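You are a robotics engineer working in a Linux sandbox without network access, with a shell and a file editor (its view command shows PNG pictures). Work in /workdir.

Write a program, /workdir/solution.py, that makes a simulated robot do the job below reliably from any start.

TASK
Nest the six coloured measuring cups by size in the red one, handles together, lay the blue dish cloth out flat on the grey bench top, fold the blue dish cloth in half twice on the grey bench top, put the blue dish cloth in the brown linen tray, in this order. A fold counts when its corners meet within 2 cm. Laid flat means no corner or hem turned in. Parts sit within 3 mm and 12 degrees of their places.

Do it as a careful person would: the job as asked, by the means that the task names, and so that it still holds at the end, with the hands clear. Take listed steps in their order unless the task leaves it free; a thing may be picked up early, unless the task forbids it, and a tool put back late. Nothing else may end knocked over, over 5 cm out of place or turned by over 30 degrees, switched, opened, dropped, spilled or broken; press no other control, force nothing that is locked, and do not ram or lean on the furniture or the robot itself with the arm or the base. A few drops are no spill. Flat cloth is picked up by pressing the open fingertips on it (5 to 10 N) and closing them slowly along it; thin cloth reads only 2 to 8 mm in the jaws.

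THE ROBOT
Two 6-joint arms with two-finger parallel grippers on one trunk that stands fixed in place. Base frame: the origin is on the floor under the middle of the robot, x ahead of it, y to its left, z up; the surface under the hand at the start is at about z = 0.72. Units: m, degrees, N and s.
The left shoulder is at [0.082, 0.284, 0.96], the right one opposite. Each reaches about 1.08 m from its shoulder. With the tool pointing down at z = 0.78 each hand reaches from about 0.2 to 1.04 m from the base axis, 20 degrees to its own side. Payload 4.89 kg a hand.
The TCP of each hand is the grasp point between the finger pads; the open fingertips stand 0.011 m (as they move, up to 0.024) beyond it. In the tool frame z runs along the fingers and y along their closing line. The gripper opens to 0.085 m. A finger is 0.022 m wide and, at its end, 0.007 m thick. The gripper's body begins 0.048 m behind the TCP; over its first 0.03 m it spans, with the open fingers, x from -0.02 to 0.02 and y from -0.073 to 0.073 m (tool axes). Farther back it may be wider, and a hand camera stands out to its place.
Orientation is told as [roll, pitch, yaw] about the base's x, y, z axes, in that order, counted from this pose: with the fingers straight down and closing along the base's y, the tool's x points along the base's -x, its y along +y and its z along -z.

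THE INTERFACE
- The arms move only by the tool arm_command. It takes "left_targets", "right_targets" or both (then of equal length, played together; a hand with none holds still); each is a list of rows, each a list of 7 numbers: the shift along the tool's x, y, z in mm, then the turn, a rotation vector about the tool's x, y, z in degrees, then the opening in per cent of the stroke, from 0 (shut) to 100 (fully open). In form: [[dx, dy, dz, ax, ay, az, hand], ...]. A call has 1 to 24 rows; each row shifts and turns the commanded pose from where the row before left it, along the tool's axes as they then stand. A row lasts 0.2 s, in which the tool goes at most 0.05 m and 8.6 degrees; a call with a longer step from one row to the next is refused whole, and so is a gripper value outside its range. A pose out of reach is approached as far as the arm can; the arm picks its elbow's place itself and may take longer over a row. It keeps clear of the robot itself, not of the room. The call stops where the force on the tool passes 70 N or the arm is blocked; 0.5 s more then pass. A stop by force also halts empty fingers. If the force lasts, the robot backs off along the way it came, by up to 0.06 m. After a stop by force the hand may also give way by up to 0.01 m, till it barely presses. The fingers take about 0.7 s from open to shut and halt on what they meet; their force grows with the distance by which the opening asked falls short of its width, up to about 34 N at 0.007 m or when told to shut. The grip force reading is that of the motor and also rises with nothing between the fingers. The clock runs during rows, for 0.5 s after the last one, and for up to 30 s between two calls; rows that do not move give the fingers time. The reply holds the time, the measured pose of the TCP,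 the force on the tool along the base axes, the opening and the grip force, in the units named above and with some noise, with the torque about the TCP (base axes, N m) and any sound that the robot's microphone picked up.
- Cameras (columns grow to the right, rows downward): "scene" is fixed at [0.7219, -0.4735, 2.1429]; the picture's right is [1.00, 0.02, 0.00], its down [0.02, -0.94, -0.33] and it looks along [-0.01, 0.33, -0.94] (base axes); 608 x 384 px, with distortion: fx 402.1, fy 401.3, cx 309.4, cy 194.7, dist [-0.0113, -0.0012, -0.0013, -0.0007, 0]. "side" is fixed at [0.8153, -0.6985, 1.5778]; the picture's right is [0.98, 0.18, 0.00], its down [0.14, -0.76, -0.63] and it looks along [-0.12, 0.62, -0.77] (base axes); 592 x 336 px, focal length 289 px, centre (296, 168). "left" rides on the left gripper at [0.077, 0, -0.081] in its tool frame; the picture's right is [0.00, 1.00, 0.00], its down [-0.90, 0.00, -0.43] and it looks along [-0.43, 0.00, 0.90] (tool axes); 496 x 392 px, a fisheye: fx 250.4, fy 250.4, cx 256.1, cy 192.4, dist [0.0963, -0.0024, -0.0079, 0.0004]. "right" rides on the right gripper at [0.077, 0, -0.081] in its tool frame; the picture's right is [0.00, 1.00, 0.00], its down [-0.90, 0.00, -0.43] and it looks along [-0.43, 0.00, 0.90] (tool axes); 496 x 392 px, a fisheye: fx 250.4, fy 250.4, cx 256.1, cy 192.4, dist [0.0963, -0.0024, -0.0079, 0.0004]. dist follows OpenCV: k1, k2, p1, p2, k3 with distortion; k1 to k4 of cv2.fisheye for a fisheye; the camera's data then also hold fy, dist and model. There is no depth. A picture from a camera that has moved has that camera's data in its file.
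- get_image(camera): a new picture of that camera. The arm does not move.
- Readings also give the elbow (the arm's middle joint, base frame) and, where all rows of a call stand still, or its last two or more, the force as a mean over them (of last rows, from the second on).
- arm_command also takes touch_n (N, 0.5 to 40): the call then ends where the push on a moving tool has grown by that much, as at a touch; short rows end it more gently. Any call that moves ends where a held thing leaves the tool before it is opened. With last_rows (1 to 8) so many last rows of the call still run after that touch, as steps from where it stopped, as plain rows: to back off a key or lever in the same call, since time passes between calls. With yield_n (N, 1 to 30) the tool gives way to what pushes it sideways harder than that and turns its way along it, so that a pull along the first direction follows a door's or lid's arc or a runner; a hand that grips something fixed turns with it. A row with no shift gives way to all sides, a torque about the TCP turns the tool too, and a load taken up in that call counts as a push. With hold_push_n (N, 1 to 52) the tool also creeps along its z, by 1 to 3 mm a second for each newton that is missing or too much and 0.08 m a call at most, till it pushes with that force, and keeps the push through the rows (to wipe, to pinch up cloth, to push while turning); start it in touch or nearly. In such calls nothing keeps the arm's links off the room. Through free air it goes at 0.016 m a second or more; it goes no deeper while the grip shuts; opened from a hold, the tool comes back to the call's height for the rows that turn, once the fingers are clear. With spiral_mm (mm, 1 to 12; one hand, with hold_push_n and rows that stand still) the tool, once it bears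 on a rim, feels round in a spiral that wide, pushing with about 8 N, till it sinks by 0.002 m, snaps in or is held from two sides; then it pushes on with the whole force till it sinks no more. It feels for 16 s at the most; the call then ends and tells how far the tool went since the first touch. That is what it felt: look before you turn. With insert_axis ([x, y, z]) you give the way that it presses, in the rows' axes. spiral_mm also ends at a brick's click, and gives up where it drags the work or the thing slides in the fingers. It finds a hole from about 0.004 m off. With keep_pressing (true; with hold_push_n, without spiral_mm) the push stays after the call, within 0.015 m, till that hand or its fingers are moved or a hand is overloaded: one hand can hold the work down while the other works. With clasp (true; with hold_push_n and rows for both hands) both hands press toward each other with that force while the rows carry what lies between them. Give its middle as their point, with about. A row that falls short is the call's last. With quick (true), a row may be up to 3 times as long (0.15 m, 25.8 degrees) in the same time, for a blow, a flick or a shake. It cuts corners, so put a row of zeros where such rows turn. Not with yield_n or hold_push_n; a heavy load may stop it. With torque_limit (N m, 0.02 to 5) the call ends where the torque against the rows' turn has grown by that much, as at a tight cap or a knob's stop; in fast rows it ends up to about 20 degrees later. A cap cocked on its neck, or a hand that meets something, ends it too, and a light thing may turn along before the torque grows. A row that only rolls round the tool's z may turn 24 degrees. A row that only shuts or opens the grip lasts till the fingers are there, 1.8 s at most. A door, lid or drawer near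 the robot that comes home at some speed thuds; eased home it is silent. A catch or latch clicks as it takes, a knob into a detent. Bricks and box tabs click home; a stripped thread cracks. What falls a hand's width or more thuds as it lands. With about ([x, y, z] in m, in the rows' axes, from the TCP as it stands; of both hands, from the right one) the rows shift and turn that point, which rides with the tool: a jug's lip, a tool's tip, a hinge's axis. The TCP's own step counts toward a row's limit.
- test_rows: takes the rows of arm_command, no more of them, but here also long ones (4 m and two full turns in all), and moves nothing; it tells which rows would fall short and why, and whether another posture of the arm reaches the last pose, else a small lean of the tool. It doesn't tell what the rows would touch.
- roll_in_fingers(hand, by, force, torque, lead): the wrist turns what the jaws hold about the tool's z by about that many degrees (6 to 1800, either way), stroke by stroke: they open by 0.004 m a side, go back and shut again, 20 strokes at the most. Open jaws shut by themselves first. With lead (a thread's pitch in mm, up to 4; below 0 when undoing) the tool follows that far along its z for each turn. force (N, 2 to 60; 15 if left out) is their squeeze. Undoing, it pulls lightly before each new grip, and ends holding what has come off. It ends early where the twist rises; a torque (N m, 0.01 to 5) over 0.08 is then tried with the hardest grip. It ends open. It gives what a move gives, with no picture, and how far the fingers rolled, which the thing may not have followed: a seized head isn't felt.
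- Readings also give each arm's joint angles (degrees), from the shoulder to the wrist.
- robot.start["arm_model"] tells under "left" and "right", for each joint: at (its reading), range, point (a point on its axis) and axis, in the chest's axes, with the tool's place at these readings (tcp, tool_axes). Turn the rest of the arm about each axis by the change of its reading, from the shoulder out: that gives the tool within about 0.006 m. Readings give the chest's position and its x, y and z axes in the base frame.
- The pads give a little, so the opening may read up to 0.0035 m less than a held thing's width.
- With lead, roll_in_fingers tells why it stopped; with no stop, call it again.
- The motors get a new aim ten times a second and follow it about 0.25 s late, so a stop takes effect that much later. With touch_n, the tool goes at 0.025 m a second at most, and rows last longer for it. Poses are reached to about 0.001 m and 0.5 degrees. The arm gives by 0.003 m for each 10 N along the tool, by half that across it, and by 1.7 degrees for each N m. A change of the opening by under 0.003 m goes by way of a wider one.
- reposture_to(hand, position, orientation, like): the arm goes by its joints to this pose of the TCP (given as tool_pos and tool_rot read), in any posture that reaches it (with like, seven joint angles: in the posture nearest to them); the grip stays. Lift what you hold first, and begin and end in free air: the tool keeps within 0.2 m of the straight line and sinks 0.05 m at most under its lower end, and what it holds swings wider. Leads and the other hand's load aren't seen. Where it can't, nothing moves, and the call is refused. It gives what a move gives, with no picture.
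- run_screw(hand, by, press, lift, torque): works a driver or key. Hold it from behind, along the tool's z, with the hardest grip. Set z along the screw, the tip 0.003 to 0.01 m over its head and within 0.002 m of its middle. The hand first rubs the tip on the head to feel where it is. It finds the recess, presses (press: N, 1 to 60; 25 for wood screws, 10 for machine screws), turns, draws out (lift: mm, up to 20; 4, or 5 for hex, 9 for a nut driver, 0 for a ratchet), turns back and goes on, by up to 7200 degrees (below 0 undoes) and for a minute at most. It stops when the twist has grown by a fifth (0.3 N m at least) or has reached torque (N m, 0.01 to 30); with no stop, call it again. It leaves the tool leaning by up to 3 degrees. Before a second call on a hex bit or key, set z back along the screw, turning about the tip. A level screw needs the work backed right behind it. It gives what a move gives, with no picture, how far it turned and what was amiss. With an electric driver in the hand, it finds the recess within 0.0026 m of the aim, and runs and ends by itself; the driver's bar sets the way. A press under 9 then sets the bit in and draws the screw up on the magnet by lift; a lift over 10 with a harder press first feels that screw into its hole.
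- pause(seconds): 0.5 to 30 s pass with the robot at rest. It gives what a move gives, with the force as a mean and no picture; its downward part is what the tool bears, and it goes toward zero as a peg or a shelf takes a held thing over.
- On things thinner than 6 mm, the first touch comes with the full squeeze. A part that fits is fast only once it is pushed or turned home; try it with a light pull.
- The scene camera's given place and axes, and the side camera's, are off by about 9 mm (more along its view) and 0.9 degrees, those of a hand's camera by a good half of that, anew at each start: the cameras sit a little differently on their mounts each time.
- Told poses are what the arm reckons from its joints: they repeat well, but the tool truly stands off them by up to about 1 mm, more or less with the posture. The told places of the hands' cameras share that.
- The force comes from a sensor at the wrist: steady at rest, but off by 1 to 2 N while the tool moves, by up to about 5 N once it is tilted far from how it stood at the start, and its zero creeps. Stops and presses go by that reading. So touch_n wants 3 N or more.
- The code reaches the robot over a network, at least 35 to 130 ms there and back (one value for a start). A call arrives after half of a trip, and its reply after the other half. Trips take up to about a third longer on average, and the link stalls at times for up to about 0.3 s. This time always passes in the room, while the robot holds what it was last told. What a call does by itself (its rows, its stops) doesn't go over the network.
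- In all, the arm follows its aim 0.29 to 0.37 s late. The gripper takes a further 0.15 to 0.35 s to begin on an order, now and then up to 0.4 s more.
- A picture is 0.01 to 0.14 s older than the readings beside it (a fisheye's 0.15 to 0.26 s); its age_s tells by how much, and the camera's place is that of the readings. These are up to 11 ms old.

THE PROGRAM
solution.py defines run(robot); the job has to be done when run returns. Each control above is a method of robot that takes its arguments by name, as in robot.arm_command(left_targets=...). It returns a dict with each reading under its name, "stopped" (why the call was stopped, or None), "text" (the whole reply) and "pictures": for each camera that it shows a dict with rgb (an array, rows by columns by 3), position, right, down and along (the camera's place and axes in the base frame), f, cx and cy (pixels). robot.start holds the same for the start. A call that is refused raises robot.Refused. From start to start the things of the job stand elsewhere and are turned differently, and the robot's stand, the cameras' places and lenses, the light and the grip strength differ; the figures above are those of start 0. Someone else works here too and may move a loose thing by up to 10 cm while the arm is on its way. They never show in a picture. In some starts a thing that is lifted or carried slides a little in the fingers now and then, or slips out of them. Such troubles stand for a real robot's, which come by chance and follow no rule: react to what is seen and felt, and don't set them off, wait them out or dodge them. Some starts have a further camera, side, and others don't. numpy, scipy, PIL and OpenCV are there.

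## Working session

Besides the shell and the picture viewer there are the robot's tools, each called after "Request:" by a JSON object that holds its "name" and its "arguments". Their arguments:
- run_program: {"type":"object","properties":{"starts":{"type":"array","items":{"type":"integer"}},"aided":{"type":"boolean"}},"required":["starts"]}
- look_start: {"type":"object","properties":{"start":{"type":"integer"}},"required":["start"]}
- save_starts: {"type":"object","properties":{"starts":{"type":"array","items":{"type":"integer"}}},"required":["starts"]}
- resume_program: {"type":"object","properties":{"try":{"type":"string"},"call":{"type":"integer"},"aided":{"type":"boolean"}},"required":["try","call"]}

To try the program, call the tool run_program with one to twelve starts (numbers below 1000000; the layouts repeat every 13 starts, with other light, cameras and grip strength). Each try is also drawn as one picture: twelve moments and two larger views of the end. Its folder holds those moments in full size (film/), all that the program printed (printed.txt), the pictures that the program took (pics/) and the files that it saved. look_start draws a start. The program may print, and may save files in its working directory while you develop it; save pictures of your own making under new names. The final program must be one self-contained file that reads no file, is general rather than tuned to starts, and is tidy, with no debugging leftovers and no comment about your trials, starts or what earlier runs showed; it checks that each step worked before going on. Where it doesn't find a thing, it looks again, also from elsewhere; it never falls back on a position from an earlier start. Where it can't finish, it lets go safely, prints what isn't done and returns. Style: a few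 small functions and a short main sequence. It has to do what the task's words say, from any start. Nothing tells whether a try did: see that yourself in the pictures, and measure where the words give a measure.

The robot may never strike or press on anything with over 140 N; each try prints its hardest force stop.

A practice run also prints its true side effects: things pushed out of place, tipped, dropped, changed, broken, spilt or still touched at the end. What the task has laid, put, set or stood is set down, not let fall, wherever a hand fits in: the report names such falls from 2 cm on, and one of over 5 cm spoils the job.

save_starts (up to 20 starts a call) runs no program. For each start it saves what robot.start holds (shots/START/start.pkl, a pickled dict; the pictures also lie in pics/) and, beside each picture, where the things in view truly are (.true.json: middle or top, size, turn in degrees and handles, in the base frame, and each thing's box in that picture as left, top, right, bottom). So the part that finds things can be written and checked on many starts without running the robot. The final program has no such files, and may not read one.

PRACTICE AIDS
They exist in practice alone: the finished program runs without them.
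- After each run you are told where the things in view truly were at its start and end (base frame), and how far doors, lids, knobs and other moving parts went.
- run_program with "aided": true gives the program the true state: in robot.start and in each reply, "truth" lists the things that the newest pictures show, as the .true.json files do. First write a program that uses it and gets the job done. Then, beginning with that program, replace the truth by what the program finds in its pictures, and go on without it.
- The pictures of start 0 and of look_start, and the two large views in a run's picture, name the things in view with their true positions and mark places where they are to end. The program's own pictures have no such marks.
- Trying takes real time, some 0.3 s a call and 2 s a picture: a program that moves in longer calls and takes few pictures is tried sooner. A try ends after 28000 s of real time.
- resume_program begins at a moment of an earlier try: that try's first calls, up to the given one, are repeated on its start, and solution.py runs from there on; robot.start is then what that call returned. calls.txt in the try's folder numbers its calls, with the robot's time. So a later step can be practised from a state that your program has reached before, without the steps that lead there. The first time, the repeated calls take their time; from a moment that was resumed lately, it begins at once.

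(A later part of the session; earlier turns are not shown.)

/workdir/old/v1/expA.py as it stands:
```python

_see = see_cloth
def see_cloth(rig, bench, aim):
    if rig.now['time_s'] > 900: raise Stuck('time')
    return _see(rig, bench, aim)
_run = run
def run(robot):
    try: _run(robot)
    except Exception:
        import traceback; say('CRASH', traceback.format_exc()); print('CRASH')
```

View /workdir/view/a.png

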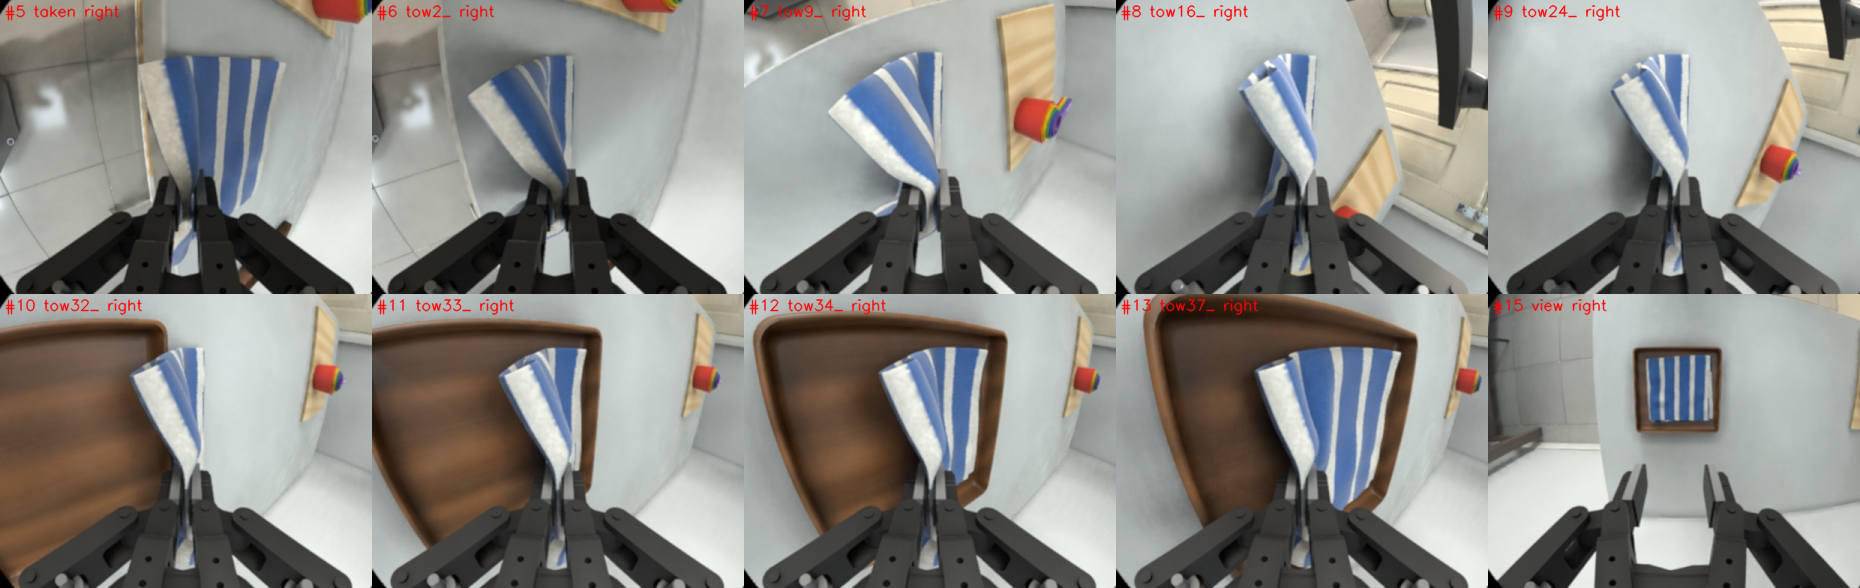

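```bash
cd /workdir && wc -l src/*.py && cat mk.sh && cat src/main.py && cat src/expA.py
```

```text
   149 src/base.py
   103 src/bench.py
    65 src/calib.py
    51 src/cam.py
   252 src/cloth_do.py
   186 src/cloth_see.py
   298 src/cup_do.py
   189 src/cup_see.py
   188 src/dbg.py
    10 src/expA.py
    19 src/expB.py
    21 src/expC.py
    17 src/expD.py
    29 src/expE.py
    30 src/expF.py
    15 src/expG.py
    52 src/expH.py
     6 src/expI.py
    18 src/expJ.py
    14 src/expK.py
    27 src/expL.py
     7 src/expM.py
    29 src/expN.py
    32 src/exph.py
    41 src/eyes.py
   112 src/flat.py
   207 src/fold.py
    34 src/main.py
    59 src/reach.py
  2260 total
#!/bin/bash
# mk.sh extra files...  -> solution.py ; lib0.py
cd /workdir
CORE="src/base.py src/cam.py src/reach.py src/calib.py src/eyes.py src/cup_see.py src/bench.py src/cup_do.py src/cloth_see.py src/cloth_do.py src/fold.py src/flat.py"
cat $CORE > lib0.py
cat $CORE "$@" > solution.py
python -c "import ast;ast.parse(open('solution.py').read())"
python lint.py


STEPS = ("nest the cups", "lay the cloth out flat", "fold it twice", "put it in the tray")


def do_job(rig):
    """Does the steps in their order, and tells after each how many stand done."""
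    bench = Bench(rig)
    nest_cups(rig, bench)
    for _ in range(4):
        try:
            yield 1
            corners = lay_flat(rig, bench)
            yield 2
            square = fold_twice(rig, bench, corners)
            yield 3
            put_in_tray(rig, bench, square)
            yield 4
            return
        except Spoilt as why:
            print(f"Once more, since {why}.")
            haul(rig, bench)
    raise Stuck("the cloth keeps coming undone")


def run(robot):
    rig, done = Rig(robot), 0
    try:
        for done in do_job(rig):
            pass
    except (Stuck, robot.Refused) as why:
        print(f"Stopped, since {why}. Not done: {', '.join(STEPS[done:])}.")
    let_go(rig)
    rig.move({h: [(PARK[h], down(), None)] for h in HANDS})

_see = see_cloth
def see_cloth(rig, bench, aim):
    if rig.now['time_s'] > 1000: raise Stuck('time')
    return _see(rig, bench, aim)
_run = run
def run(robot):
    try: _run(robot)
    except Exception:
        import traceback; say('CRASH', traceback.format_exc()); print('CRASH')
```

```bash
cd /workdir && cat src/fold.py
```

```text
Box = namedtuple("Box", "middle yaw depth width filled")
BITE_LEAN, LEAN = 30, 40               # of the hands when they bite a hem, and when they lay it down
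OVERHANG, TAB = 0.026, 0.025           # how far a hem is slid over the bench's edge, and how deep the jaws take it
HEM_SPAN, STRIP_SPAN = 0.265, 0.108    # between the hands on an end of the open cloth, and of the cloth folded once
FOLDED = 0.158                         # the length of the cloth's blue part once it is folded in half
PRESS_GAP = 0.018                      # fingers that press stay apart: shut ones would catch the cloth between their pads
TOW_HEIGHT, TRAIL = 0.085, 0.09        # of the hand that tows the folded cloth, and how far behind it the cloth's end drags


def outline_box(top, near=0.0):
    """The least rectangle round the cloth: its depth lies along the heading yaw, which is within 45 degrees of near."""
    yaw = near + wrap(4 * (cv2.minAreaRect(top.body[:, :2].astype(np.float32))[2] - near)) / 4
    spots = top.body @ turn(UP, yaw)
    low, high = np.percentile(spots, [0.1, 99.9], axis=0)
    depth, width, _ = high - low + CELL
    return Box(turn(UP, yaw) @ (low + high) / 2, yaw, depth, width, top.area / (depth * width))


def after_slide(corners, start, by, end):
    """The corners once the cloth has been turned that far about the point start, and that has been slid to end."""
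    return [c._replace(pos=turn(UP, by) @ level(c.pos - start) + end, hems=c.hems @ turn(UP, -by)) for c in corners]


def end_of(corners):
    """The middle and the yaw of an end of the cloth, by its left and right corner or, once folded, by its right one."""
    if len(corners) == 2:
        return (corners[0].pos + corners[1].pos) / 2, bearing(corners[0].pos - corners[1].pos) - 90
    yaw = wrap(4 * bearing(corners[0].hems[0])) / 4
    return corners[0].pos + (STRIP_SPAN / 2 + 0.03) * heading(yaw + 90), yaw


def slide(rig, points):
    """Presses on the cloth at the first waypoint and slides it through the others."""
    come_down(rig, points[0])
    rig.move({h: STILL * 7 + [(p[h][0] + 0.006 * UP, *p[h][1:]) for p in points[1:]] + STILL for h in points[0]},
             step=0.011, spin=5, hold_push_n=7)
    rig.move({h: [shifted(rig, h, 0.1 * UP)] for h in points[0]})


def slide_end(rig, middle, yaw, goal, inset, span=HEM_SPAN, facing=IN):
    """Slides the cloth with both hands, pressing that far ahead of the middle of one end, till this lies square at the goal."""
    turn_in(rig, middle + inset * heading(yaw), yaw, facing, PRESS_GAP)
    slide(rig, [pair(point + inset * heading(way), way, span, facing, gap=PRESS_GAP)
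                for point, way in ((middle, yaw), (goal, 0))])


def slide_folded(rig, places):
    """Slides the folded cloth with the right hand through these places and yaws of its middle."""
    slide(rig, [{"right": reached("right", level(middle) + (BENCH_Z + 0.004) * UP, down(yaw), STROKE)} for middle, yaw in places])


def jaws_first(path):
    """The same waypoints, a row each, with the openings asked one row earlier: the fingers follow later than the arm."""
    return [(*now[:2], coming[2]) for now, coming in zip(path[:1] + path, path + path[-1:])] + STILL * 2


def bite(rig, hem, yaw, span, facing, lean, hands=HANDS, deeper=0.0):
    """Lifts the overhanging hem on the lower fingers, so that it lies along their pads, and shuts the jaws on it."""
    def at(depth, height, gap=0.08):
        across = np.cos(np.radians(lean)) * heading(yaw) + np.sin(np.radians(lean)) * UP
        return pair(level(hem) + depth * heading(yaw) + (BENCH_Z + height) * UP + gap / 2 * across, yaw, span, facing, lean, gap)

    rig.move(together([at(0.05, 0.18), at(-0.016, 0.06), *[at(-0.016, -0.029)] * 2], hands))
    rig.move(together([at(0.012 + deeper, -0.029)], hands), step=0.008)
    path = [at(deeper + np.interp(gap, [0.028, 0.06], [0.024, 0.012]), np.interp(gap, [0.028, 0.08], [0.014, -0.029]), gap)
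            for gap in np.linspace(0.08, 0, 21)]
    rig.move({h: jaws_first(points) for h, points in together(path, hands).items()})
    return holding(rig) == list(hands)


def slip_out(rig, back):
    """Opens the leaning hands with their lower fingers kept in place, and draws them out from under the cloth."""
    paths = {}
    for h in holding(rig):
        across = rig.rot(h)[:, 1] * np.sign(rig.rot(h)[2, 1])
        paths[h] = jaws_first([(rig.pos(h) + gap / 2 * across, None, gap) for gap in np.linspace(0.005, 0.04, 8)])
        paths[h] += [shifted(rig, h, 0.02 * across + shift) for shift in (back, 1.2 * back + 0.09 * UP)]
    rig.move(paths, step=0.012)


def drooping_corner(rig, bench, corner, end, length):
    """Where a corner that overhangs would lie if it were flat: that far from the other end of its side."""
    side = unit(level(end.pos - (see_corner(rig, bench, corner) or corner).pos))
    across = np.sign(corner.hems[:, 1].sum()) * np.cross(UP, side)
    return corner._replace(pos=end.pos - length * side, hems=np.array([side, across]))


def hang_over(rig, bench, near, far, span, facing):
    """Slides the cloth till its near end overhangs the bench's edge; gives the near and the far corners there."""
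    lengths, goal = [np.linalg.norm(a.pos - b.pos) for a, b in zip(near, far)], bench.at(bench.edge - OVERHANG)
    for _ in range(5):
        if near[0].pos[0] < bench.edge:
            far = [see_corner(rig, bench, corner) for corner in far]
            if None in far:
                break
            near = [drooping_corner(rig, bench, *side) for side in zip(near, far, lengths)]
        middle, yaw = end_of(near)
        if all(abs(corner.pos[0] - goal[0]) < 0.005 for corner in near) and abs(yaw) < 4:
            return near, far
        slide_end(rig, middle, yaw, goal, 0.06 if middle[0] > goal[0] - 0.003 else SIDE - 0.06, span, facing)
        near, far = after_slide(near, middle, -yaw, goal), after_slide(far, middle, -yaw, goal)
    raise Spoilt("the cloth can't be brought over the bench's edge")


def take_end(rig, middle, yaw, span, facing):
    """Bites the overhanging end with both hands, lifts it and draws its hem straight; gives the hands' distance."""
    turn_in(rig, middle + 0.1 * heading(0), 0, facing, 0.065)
    if not (bite(rig, middle, yaw, span, facing, BITE_LEAN)
            and carry(rig, [pair(middle + 0.06 * heading(yaw) + 0.05 * UP, yaw, span, facing, BITE_LEAN)], 0.02)):
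        raise Spoilt("the cloth's end isn't in both hands")
    return pull_taut(rig, span, 1.075 * span, 0.003)


def fold(rig, bench, near, far, span, facing):
    """Lays the cloth's near end, with its near corners, on the far corners; gives the corners where they then lie."""
    near, far = hang_over(rig, bench, near, far, span, facing)
    middle, yaw = end_of(near)
    span = take_end(rig, middle, yaw, span, facing)
    if not carry(rig, [pair(middle + x * heading(yaw) + height * UP, yaw, span, facing, lean)
                       for x, height, lean in [(0.1, 0.16, 0), *[(0.18, 0.15, -22)] * 3]], 0.02):
        raise Spoilt("the cloth has slipped from a hand")
    far = [closer_corner(rig.view(hand), corner._replace(pos=corner.pos - 0.015 * heading(yaw)))
           for hand, corner in zip(HANDS[-len(far):], far)]
    if None in far:
        raise Spoilt("the far corners don't show")
    middle, yaw = end_of(far)
    path = [(0.1, 0.125, -30), (0.05, 0.085, -LEAN), (0.015, 0.045, -LEAN), *[(0, 0.011, -LEAN)] * 3]
    if not carry(rig, [pair(middle - (x + TAB + 0.002) * heading(yaw) + height * UP, yaw, span, facing, lean)
                       for x, height, lean in path], 0.012):
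        raise Spoilt("the cloth has slipped from a hand")
    slip_out(rig, 0.04 * heading(yaw) + 0.01 * UP)
    laid = [see_corner(rig, bench, corner) for corner in far]
    if None in laid or max(np.linalg.norm(a.pos - b.pos) for a, b in zip(laid, far)) > 0.016:
        raise Spoilt("the corners of a fold don't meet")
    return laid


def folded_box(rig, bench, aim, width, near=0.0):
    """The outline of the cloth, which has to be that of a tidy fold of this width."""
    top = see_cloth(rig, bench, aim)
    box = outline_box(top, near)
    if not (-0.022 < box.depth - FOLDED < 0.03 and -0.022 < box.width - width < 0.025 and box.filled > 0.85):
        raise Spoilt("the folded cloth is out of shape")
    return box


def fold_twice(rig, bench, ring):
    """Folds the flat cloth in half, turns it, and folds it in half again; gives its outline's box."""
    ring = sorted(ring, key=lambda corner: corner.pos[0])
    near, far = (sorted(end, key=lambda corner: -corner.pos[1]) for end in (ring[:2], ring[2:]))
    corners = fold(rig, bench, near, far, HEM_SPAN, IN)
    folded_box(rig, bench, bench.at(bench.edge + 0.2), SIDE)
    middle, yaw = end_of(corners)
    middle, goal = middle - SIDE / 4 * heading(yaw), bench.at(bench.edge + SIDE / 2 - OVERHANG + 0.004)
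    slide_folded(rig, [(middle, yaw), (bench.at(middle[0]), yaw), (bench.at(middle[0]), -92), (goal, -92)])
    far, near = after_slide(corners, middle, -90 - yaw, goal)
    fold(rig, bench, [near], [far], STRIP_SPAN, OUT)
    return folded_box(rig, bench, bench.at(bench.edge + 0.2), FOLDED)


def near_side(rig, square):
    """The middle of the folded cloth's near side, from straight above it."""
    ahead = heading(square.yaw)
    side = square.middle - square.depth / 2 * ahead
    body = quarter_points(rig.look("right", side, 0.27), box_corners(square)[1])
    along, across, _ = ((body - side) @ turn(UP, square.yaw)).T
    return side + np.percentile(along[np.abs(across) < 0.05], 0.5) * ahead


def take_folded(rig, bench, square):
    """Slides the folded cloth's crease over the bench's edge and bites it there; gives the middle of its open end."""
    crease = np.array([bench.edge - 0.036, bench.board[1] - 0.145, BENCH_Z])
    slide_folded(rig, [(place + SIDE / 4 * heading(yaw), yaw) for place, yaw in ((near_side(rig, square), square.yaw), (crease, 0))])
    rig.move({"right": [pair(crease + [0.1, 0, 0.25], 0, 0, IN, gap=0.065)["right"]]})
    if not bite(rig, crease, 0, 0, IN, LEAN, ["right"], 0.014):
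        raise Spoilt("the folded cloth isn't in the hand")
    return crease + (SIDE / 2 + 0.004) * heading(0)


def towing_path(tray, start):
    """The waypoints of the hand that swings the folded cloth round its end at start, and tows it in an arc into the tray."""
    way = bearing(tray.middle - start)
    way += wrap(4 * (tray.yaw - way)) / 4
    chord = level(tray.middle - start) - 0.17 * heading(way)
    bend = wrap(way - bearing(chord))
    ends = [(start, yaw) for yaw in np.arange(-180, way - 2 * bend, 10)]
    ends += [(start + turn(UP, bend * (t - 1)) @ chord * t * np.sinc(bend * t / 180) / np.sinc(bend / 180), way - 2 * bend * (1 - t))
             for t in np.linspace(0, 1, 16)]
    places = [(end + TRAIL * heading(yaw) + TOW_HEIGHT * UP, yaw) for end, yaw in ends]
    places.insert(0, (start - 0.118 * heading(0) + 0.05 * UP, -180))
    places += [(level(tray.middle) + x * heading(way) + (BENCH_Z + height) * UP, way)
               for x, height in ((0, TOW_HEIGHT), (0.028, 0.06), *[(0.042, 0.017)] * 3)]
    return [pair(place, yaw + 180, 0, IN, LEAN) for place, yaw in places], way


def put_in_tray(rig, bench, square):
    """Tows the folded cloth over the tray's rim and lays it inside. Its end stays on the ground, which keeps its layers together."""
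    end = take_folded(rig, bench, square)
    path, way = towing_path(bench.tray, end)
    if not carry(rig, path, 0.012, ["right"]):
        raise Spoilt("the folded cloth has slipped from the hand")
    slip_out(rig, 0.022 * heading(way) + 0.035 * UP)
    square = folded_box(rig, bench, bench.tray.middle, FOLDED, way)
    if np.abs((square.middle - bench.tray.middle) @ turn(UP, way))[:2].max() > 0.028:
        raise Spoilt("the folded cloth lies on the tray's rim")
```

```bash
cd /workdir && ./mk.sh src/main.py src/dbg.py src/expA.py && cat src/flat.py src/cloth_do.py
```

```text
CLASH with dbg {'folded_box'}


Fault = namedtuple("Fault", "pos inward depth")       # where the cloth's outline may be a fold, and how much is missing there


def box_corners(box):
    """The near left, near right, far right and far left corner of a box."""
    hems = [np.array([a * heading(box.yaw), b * heading(box.yaw + 90)]) for a, b in ((1, -1), (1, 1), (-1, 1), (-1, -1))]
    return [Spot(box.middle - np.array([box.depth, box.width]) / 2 @ both, both, None, 0) for both in hems]


def short_chords(body, box):
    """Both ends of the lines across the cloth that are too short."""
    for yaw, station in itertools.product((box.yaw, box.yaw + 90), np.linspace(-0.135, 0.135, 5)):
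        along, across, _ = ((body - box.middle) @ turn(UP, yaw)).T
        chord = along[np.abs(across - station) < 0.004]
        low, high = chord.min(initial=0), chord.max(initial=0)
        if high - low < SIDE - 0.0115:
            for end, way in ((low, 1), (high, -1)):
                yield Fault(box.middle + turn(UP, yaw) @ [end, station, 0], way * heading(yaw), SIDE - high + low)


def survey(rig, bench, box):
    """Looks closely at the four quarters of the open cloth; gives its corners and the places where it may be turned in."""
    ring, tips, body = [], [], []
    for corner in box_corners(box):
        view = rig.look(bench.nearer_hand(corner.pos), corner.pos + 0.04 * corner.hems.sum(axis=0), 0.27)
        body.append(quarter_points(view, corner))
        corner = closer_corner(view, corner) or corner
        offsets, inward = (body[-1] - corner.pos) @ corner.hems.T, unit(corner.hems.sum(axis=0))
        ring.append(corner._replace(pos=corner.pos + offsets[offsets.max(axis=1) < 0.065].min(axis=0, initial=0.03) @ corner.hems))
        depth = ((body[-1] - corner.pos) @ inward).min(initial=0.06)
        tips.append(Fault(corner.pos + depth * inward, inward, max(depth, 0.01 * (corner.kind is None))))
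    kinds = [corner.kind for corner in ring]
    least = 0.0075 if kinds.count(0) == kinds.count(1) == 2 else 0.005
    faults = list(short_chords(np.vstack(body), box)) + [tip for tip in tips if tip.depth > least]
    return ring, faults


def stroke_out(rig, bench, fault):
    """Pins the cloth with one finger and sweeps the other outward just above it, which turns back what stands up there."""
    pin, hand = fault.pos + (fault.depth + 0.02) * fault.inward, bench.nearer_hand(fault.pos)
    for stroke in np.minimum(2 * fault.depth + np.array([0.03, 0.018]), STROKE):
        for _, (_, rot, _) in pinch_axes(hand, Grip(pin, fault.inward, stroke, fault.inward), -45 * OUTWARD[hand], bench):
            rot = turn(np.cross(UP, fault.inward), 2.5) @ rot
            inner = rot[:, 1] * np.sign(rot[:, 1] @ fault.inward)
            path = [(tip_pose(pin - gap / 2 * inner, rot, gap), rot, gap) for gap in np.linspace(0.008, stroke, 13)]
            rig.go(other(hand), PARK[other(hand)], down())
            come_down(rig, {hand: path[0]})
            rig.move({hand: STILL * 4 + jaws_first([(pos + 0.006 * UP, rot, gap) for pos, rot, gap in path])}, hold_push_n=5)
            return rig.move({hand: [shifted(rig, hand, 0.1 * UP)]})


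def turn_over(rig, bench, ring):
    """Bites the near hem at the bench's edge, lets the cloth hang and lays it out with its other face up."""
    path = [(0.07, 0.2, 10), (0.05, 0.37, 0), (-0.04, 0.36, 0), (-0.04, 0.27, 0), (0.11, 0.18, -15),
            (0.24, 0.06, -LEAN), *[(0.29, 0.011, -LEAN)] * 3]
    hem = bench.at(bench.edge - OVERHANG)
    slide_end(rig, *end_of(ring[:2]), hem, 0.06)
    span = take_end(rig, hem, 0, HEM_SPAN, IN)
    if not carry(rig, [pair(bench.at(bench.edge + x, height), 0, span, IN, lean) for x, height, lean in path], 0.03):
        raise Spoilt("the cloth has slipped from a hand")
    slip_out(rig, 0.04 * heading(0) + 0.01 * UP)


def lies_open(top, least):
    box = outline_box(top)
    return top.area > least * SIDE ** 2 and box.filled > 0.87 and max(box.depth, box.width) < SIDE + 0.035


def touch_up(rig, bench, top):
    """Strokes out what is turned in, on either face of the open cloth; gives its corners if that makes it flat."""
    left, turns = np.inf, 0
    for _ in range(16):
        box = outline_box(top)
        if top.body[:, 0].min() < bench.edge + 0.016:
            slide_end(rig, *end_of(box_corners(box)[:1:-1]), bench.at(bench.edge + SIDE + 0.03), -0.06)
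        else:
            ring, faults = survey(rig, bench, box)
            depths = [fault.depth for fault in faults]
            if max(depths, default=0) < (0.0095 if left < np.inf else 0.001):
                return ring
            if sum(depths) < 0.75 * left and max(depths) < 0.04:
                left = sum(depths)
                for fault in sorted(faults, key=lambda fault: -fault.pos[1]):
                    stroke_out(rig, bench, fault)
            elif turns < 3 and ring[0].fit * ring[1].fit > 0.7:
                left, turns = np.inf, turns + 1
                turn_over(rig, bench, ring)
            else:
                return None
        top = see_cloth(rig, bench, bench.at(bench.edge + 0.2))
        if not lies_open(top, 0.8):
            return None


def lay_flat(rig, bench):
    """Hangs and lays the cloth, by ever better holds, till it lies flat; gives its corners."""
    missed, released, hem, best = [], [], None, 0
    for _ in range(24):
        top = see_cloth(rig, bench, bench.at(bench.edge + 0.22))
        if lies_open(top, 0.935 if top.area > 1.02 * best else 0.8):
            if ring := touch_up(rig, bench, top):
                return ring
            top, best = see_cloth(rig, bench, bench.at(bench.edge + 0.22)), 0
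        best = max(best, top.area)
        # A hem that has just been let go of may lie rolled over, and its fold then looks like the hem itself.
        corners = [c._replace(fit=c.fit - 0.05 * any(np.linalg.norm(c.pos - p) < 0.1 for p in released)) for c in find_corners(top)]
        plan = choose_plan([*corner_holds(corners), *hem_holds(top, corners), *tip_holds(top, corners)], bench, missed, released, hem)
        failed, released = open_further(rig, bench, plan) if plan else (fetch(rig, bench, top, missed), [])
        missed, hem = (missed + failed, hem) if failed else ([], plan and plan.hold.hem)
    raise Stuck("the cloth isn't laid flat")


# A pinch: where the fingers meet, the way from the outer to the inner finger, the gap to start from and, for a
# pinch that closes along a hem, the way that the cloth lies. A hold is two pinches with the cloth's length between.
Grip = namedtuple("Grip", "pos inward gap body")
Hold = namedtuple("Hold", "grips length worth hem")
ALONG, OUT, IN = 0, 1, -1              # two hands close along their line, or across it with the cameras out or in
CORNER_GAP, CORNER_INSET = 0.042, 0.012        # of a pinch at a corner: the opening, and how far inside the hems it starts
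HEM_GAP, HEM_INSET = 0.044, 0.029              # of a pinch across a hem


def tip_pose(place, rot, gap):
    """The TCP's position with the fingertips' lowest edge at a place."""
    return place + 0.011 * abs(rot[2, 0]) * UP - tip_reach(gap) * rot[:, 2]


def reached(hand, place, rot, gap):
    """The waypoint that has the fingertips at a place, leaning forward as far as the arm needs."""
    for angle in range(0, 61, 2):
        tilted = turn([0, 1, 0], -angle) @ rot
        if stretch(hand, tip_pose(place, tilted, gap), tilted) < FULL_STRETCH:
            break
    return tip_pose(place, tilted, gap), tilted, gap


def pair(middle, yaw, span, facing, lean=0.0, gap=0.0):
    """A waypoint for each hand, with the fingertips that far apart on a line across the heading yaw."""
    ahead, side = heading(yaw), heading(yaw + 90)
    splay = np.clip((0.22 - span) * 155, 0, 18) * abs(facing) * (span > 0)
    return {h: reached(h, middle + OUTWARD[h] * span / 2 * side,
                       turn(side, -lean) @ turn(ahead, -OUTWARD[h] * splay) @ down(yaw - 90 * OUTWARD[h] * facing), gap)
            for h in HANDS}


def swing(start, yaw, end, span, facing, lean=0.0, gap=0.0):
    """The waypoints that take a pair from start, where it is turned by yaw, to end, where it is square to the bench."""
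    return [pair(start + (end - start) * t, yaw * (1 - t), span, facing, lean * t * t, gap)
            for t in np.linspace(0, 1, 3 + int(abs(yaw) / 12))]


def together(points, hands=HANDS):
    return {h: [p[h] for p in points] for h in hands}


def holding(rig):
    """The hands that are shut on something as thin as the cloth."""
    return [h for h in HANDS if rig.gap[h] < 0.001 and 0.0006 < rig.width(h) < 0.022]


def shifted(rig, hand, shift):
    """The waypoint that far from where a hand is, leaned as far as the arm needs."""
    pos = rig.pos(hand) + shift
    return pos, leaned(hand, pos, rig.rot(hand)), None


def carry(rig, points, step, hands=HANDS):
    """Takes the cloth through these waypoints; tells whether the hands still have it."""
    return not rig.move(together(points, hands), step=step) and holding(rig) == list(hands)


def let_go(rig):
    """Opens the fingers and takes both hands up."""
    rig.move({h: [(None, None, HEM_GAP), *STILL, shifted(rig, h, 0.09 * UP)] for h in HANDS}, step=0.03)


def corner_grip(corner, hem):
    along, body = corner.hems[hem], corner.hems[1 - hem]
    return Grip(corner.pos + CORNER_GAP * along + CORNER_INSET * (along + body), along, CORNER_GAP, body)


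def edge_grip(place, inward):
    return Grip(place + HEM_INSET * inward, inward, HEM_GAP, None)


def start_of(grip):
    """Where a pinch begins: a corner is drawn in towards the inner finger, which stays in place."""
    return grip.pos - grip.inward * grip.gap / 2 * (grip.body is not None)


def corner_holds(corners):
    """Holds on two corners that are the ends of one hem."""
    for (a, b), hem in itertools.product(itertools.combinations(corners, 2), (0, 1)):
        way, span = unit(b.pos - a.pos), np.linalg.norm(b.pos - a.pos)
        if (0.27 < span < SIDE + 0.015 and min(a.hems[hem] @ way, -b.hems[hem] @ way) > 0.8
                and a.hems[1 - hem] @ b.hems[1 - hem] > 0.5 and (a.kind == b.kind) == (hem == 0)):
            yield Hold((corner_grip(a, hem), corner_grip(b, hem)), SIDE - 2 * (CORNER_INSET + CORNER_GAP) + 0.015,
                       4 + 10 * (min(a.fit, 0.95) + min(b.fit, 0.95) - 1.9) + 25 * min(span - 0.315, 0), None)


def hem_holds(top, corners):
    """Holds on a corner and on a place farther along one of its hems."""
    for corner, hem in itertools.product(corners, (0, 1)):
        first = edge_grip(corner.pos + (HEM_INSET - 0.015) * corner.hems[hem], corner.hems[1 - hem])
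        for length, spot in trace_hem(top, corner, hem):
            yield Hold((first, edge_grip(spot.pos, spot.hems[1 - hem])), min(length - 0.02, 0.28),
                       1.2 + 6 * np.linalg.norm(spot.pos - corner.pos) + 14 * min(corner.fit - 0.95, 0), hem)


def tip_holds(top, corners):
    """Holds on two places where the outline sticks out."""
    tips = [(edge_grip(place, inward), 1.05 - bluntness) for place, inward, bluntness in find_tips(top)]
    tips += [(edge_grip(c.pos, unit(c.hems.sum(axis=0))), c.fit) for c in corners]
    for (a, first), (b, second) in itertools.combinations(tips, 2):
        span = np.linalg.norm(a.pos - b.pos)
        yield Hold((a, b), 0.28, (first + second) / 2 + 3 * min(span, 0.24) - 4 * max(span - SIDE, 0), None)


def pinch_axes(hand, grip, yaw, bench):
    """The tool axes near a yaw with which a hand can make this pinch, the most upright first."""
    rot = down(yaw + wrap(2 * (bearing(grip.inward) + 90 - yaw)) / 2)
    for lean in (0, 8, -8, 16, -16, 24, -24):
        tilted = turn(grip.inward, lean) @ rot
        pos = tip_pose(start_of(grip), tilted, grip.gap)
        if reaches(hand, pos + 0.04 * UP, tilted) and bench.room(pos, tilted, grip.gap) > 0:
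            yield abs(lean), (pos, tilted, grip.gap)


def plan_pinches(grips, yaw, facing, bench):
    """The poses from which both hands make their pinches, or None if they can't."""
    options = [list(pinch_axes(h, grips[h], yaw - 60 * OUTWARD[h] * facing, bench)) for h in HANDS]
    for left, right in sorted(itertools.product(*options), key=lambda both: both[0][0] + both[1][0]):
        poses = {"left": left[1], "right": right[1]}
        if room_between(poses) > 0.004:
            return poses


Plan = namedtuple("Plan", "hold grips poses middle yaw span facing away")


def choose_plan(holds, bench, missed, released, last_hem):
    """The most promising hold that the arms can take, rather not one like the last or where pinches have missed."""
    ways = []
    for hold in holds:
        for left, right in itertools.permutations(hold.grips):
            yaw = wrap(bearing(left.pos - right.pos) - 90)
            behind = (left.inward + right.inward if left.body is None else left.body) @ heading(yaw) < 0
            again = (sum(np.linalg.norm(grip.pos - place) < 0.025 for grip in hold.grips for place in missed)
                     + all(any(np.linalg.norm(grip.pos - place) < 0.07 for place in released) for grip in hold.grips)
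                     + (hold.hem is not None and hold.hem == last_hem))
            if abs(yaw) < 110 and np.linalg.norm(left.pos - right.pos) > 0.12:
                ways.append((hold.worth + 0.3 * behind - abs(yaw) / 500 - 0.4 * again, hold, left, right, yaw, behind))
    for _, hold, left, right, yaw, behind in sorted(ways, key=lambda way: -way[0]):
        grips, facing = {"left": left, "right": right}, OUT if left.body is None else ALONG
        middle, span = (left.pos + right.pos) / 2, min(np.linalg.norm(left.pos - right.pos), hold.length)
        poses = plan_pinches(grips, yaw, facing, bench)
        if poses and all(room_between(lifted) > 0 and all(reaches(h, *lifted[h][:2]) for h in HANDS)
                         for lifted in swing(middle + 0.18 * UP, yaw, bench.at(middle[0], 0.3), span, facing)):
            return Plan(hold, grips, poses, middle, yaw, span, facing, behind or facing == OUT)


def come_down(rig, poses):
    """Brings the open fingertips from above to just over these poses."""
    high = {h: (pos + 0.12 * UP, leaned(h, pos + 0.12 * UP, rot), gap) for h, (pos, rot, gap) in poses.items()}
    rig.move(together([high, *[{h: (pos + z * UP, rot, gap) for h, (pos, rot, gap) in poses.items()} for z in (0.04, 0.006)]], poses))


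def pinch(rig, shifts):
    """Presses the open fingertips on the cloth and closes them, shifting each hand that far; tells whether all caught it."""
    rig.move({h: STILL * 3 + [(rig.pos(h) + shift * i / 8, None, rig.gap[h] * max(7 - i, 0) / 8) for i in range(9)] + STILL * 2
              for h, shift in shifts.items()}, hold_push_n=7)
    if holding(rig) == list(shifts):
        pressed = {h: [(rig.pos(h) + 0.004 * UP, None, None)] for h in shifts}
        rig.move({h: [shifted(rig, h, 0.05 * UP)] + STILL for h in shifts}, step=0.02)
        if holding(rig) == list(shifts):
            return True
        rig.move(pressed)
    return False


def turn_in(rig, middle, yaw, facing, gap):
    """Takes both hands high over a place, and turns them there like a pair with that yaw."""
    over = middle + 0.2 * UP
    rig.move(together(swing(over, yaw, over + 0.05 * UP, 0.3, facing, gap=gap)[::-1]))


def pull_taut(rig, span, most, ease):
    """Parts the hands until the cloth between them is taut; gives the distance to keep, which is that much less."""
    if span < most - 0.005:
        before = rig.pos("left")[1] - rig.pos("right")[1]
        stopped = rig.move({h: [(rig.pos(h) + [0, OUTWARD[h] * (most - span) / 2, 0], None, None)] for h in HANDS},
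                           step=0.003, touch_n=3)
        span += rig.pos("left")[1] - rig.pos("right")[1] - before - ease * bool(stopped)
    return span


def spread_open(rig):
    """Opens the pinches while pressing lightly, so that the outer fingers smooth the corners out."""
    gap, side = CORNER_GAP + 0.004, unit(level(rig.pos("left") - rig.pos("right")))
    rig.move({h: STILL * 2 + [(rig.pos(h) + side * OUTWARD[h] * gap / 2 * min((i - 1) / 6, 1), None, gap * min(i / 6, 1))
                              for i in range(1, 8)] for h in HANDS}, hold_push_n=6)
    rig.move({h: [shifted(rig, h, 0.09 * UP)] for h in HANDS})


def laying_path(plan, edge):
    """The x and height of the hands on the way from where the cloth hangs free to where it lies."""
    if plan.facing != ALONG:
        return [(edge + 0.08, 0.42), (edge - 0.05, 0.42), (edge - 0.05, 0.25), (edge + 0.12, 0.13), (edge + 0.39, 0.02)]
    if plan.away:
        far = max(edge + 0.335, 0.84)
        return [(edge + 0.05, 0.37), (edge - 0.04, 0.36), (edge - 0.04, 0.27), (edge + 0.12, 0.19), (far - 0.06, 0.05), (far, 0.006)]
    near = max(edge + 0.03, 0.5)
    return [(near + 0.38, 0.37), (near + 0.38, 0.34), (near + 0.08, 0.08), (near, 0.006)]


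def haul(rig, bench):
    """Lets the cloth hang from the hand that has it, draws it out along the lane and lets it go."""
    for _ in range(3):
        if hands := holding(rig):
            rig.move({h: [shifted(rig, h, 0.1 * UP)] + ([] if h in hands else [(PARK[h], down(), HEM_GAP)]) for h in HANDS})
            span = np.linalg.norm(rig.pos("left") - rig.pos("right")) * (len(hands) - 1)
            path = ((0.06, 0.46), (0.2, 0.2), (0.46, 0.02))
            if carry(rig, [pair(bench.at(bench.edge + x, height), 0, span, OUT) for x, height in path], 0.04, hands):
                break
    let_go(rig)


def lay(rig, bench, plan):
    """Spans the pinched cloth between the hands, lets it hang and lays it along the lane; tells whether they kept it."""
    aside = (0.28 - plan.hold.length) / 2 * plan.facing * (1 if plan.grips["left"] is plan.hold.grips[0] else -1)
    path = [bench.at(*point) + [0, aside, 0] for point in laying_path(plan, bench.edge)]
    if not carry(rig, swing(plan.middle + 0.18 * UP, plan.yaw, path[0], plan.span - 0.005, plan.facing), 0.04):
        return False
    span = pull_taut(rig, plan.span - 0.005, plan.hold.length, 0.012)
    return holding(rig) == list(HANDS) and carry(rig, [pair(point, 0, span, plan.facing) for point in path[1:]], 0.035)


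def open_further(rig, bench, plan):
    """Carries out a plan; gives the places where pinches missed and those where the cloth was let go."""
    turn_in(rig, plan.middle, plan.yaw, plan.facing, HEM_GAP)
    come_down(rig, plan.poses)
    if pinch(rig, {h: grip.pos - start_of(grip) for h, grip in plan.grips.items()}) and not lay(rig, bench, plan):
        haul(rig, bench)
        return [], []
    missed = [grip.pos for h, grip in plan.grips.items() if h not in holding(rig)]
    released = [level(rig.pos(h) + 0.024 * rig.rot(h)[:, 2]) + BENCH_Z * UP for h in HANDS if not missed]
    spread_open(rig) if plan.facing == ALONG else let_go(rig)
    return missed, released


def fetch(rig, bench, top, missed):
    """Takes the cloth with one hand, by a tip or else by its middle, and hauls it into the lane; gives where that missed."""
    middle = top.body[np.linalg.norm(top.body - top.body.mean(axis=0), axis=1).argmin()]
    grips = [edge_grip(place, inward) for place, inward, _ in find_tips(top)] + [Grip(middle, heading(yaw), 0.07, None) for yaw in (0, 90)]
    grips.sort(key=lambda grip: sum(np.linalg.norm(grip.pos - place) < 0.025 for place in missed))
    for grip, hand in itertools.product(grips, HANDS[::-1]):
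        for _, pose in pinch_axes(hand, grip, -60 * OUTWARD[hand], bench):
            rig.move({h: [(PARK[h], down(), HEM_GAP)] for h in HANDS})
            come_down(rig, {hand: pose})
            caught = pinch(rig, {hand: np.zeros(3)})
            haul(rig, bench)
            return [] if caught else [grip.pos]
    raise Stuck("the cloth lies where no hand gets at it")
```

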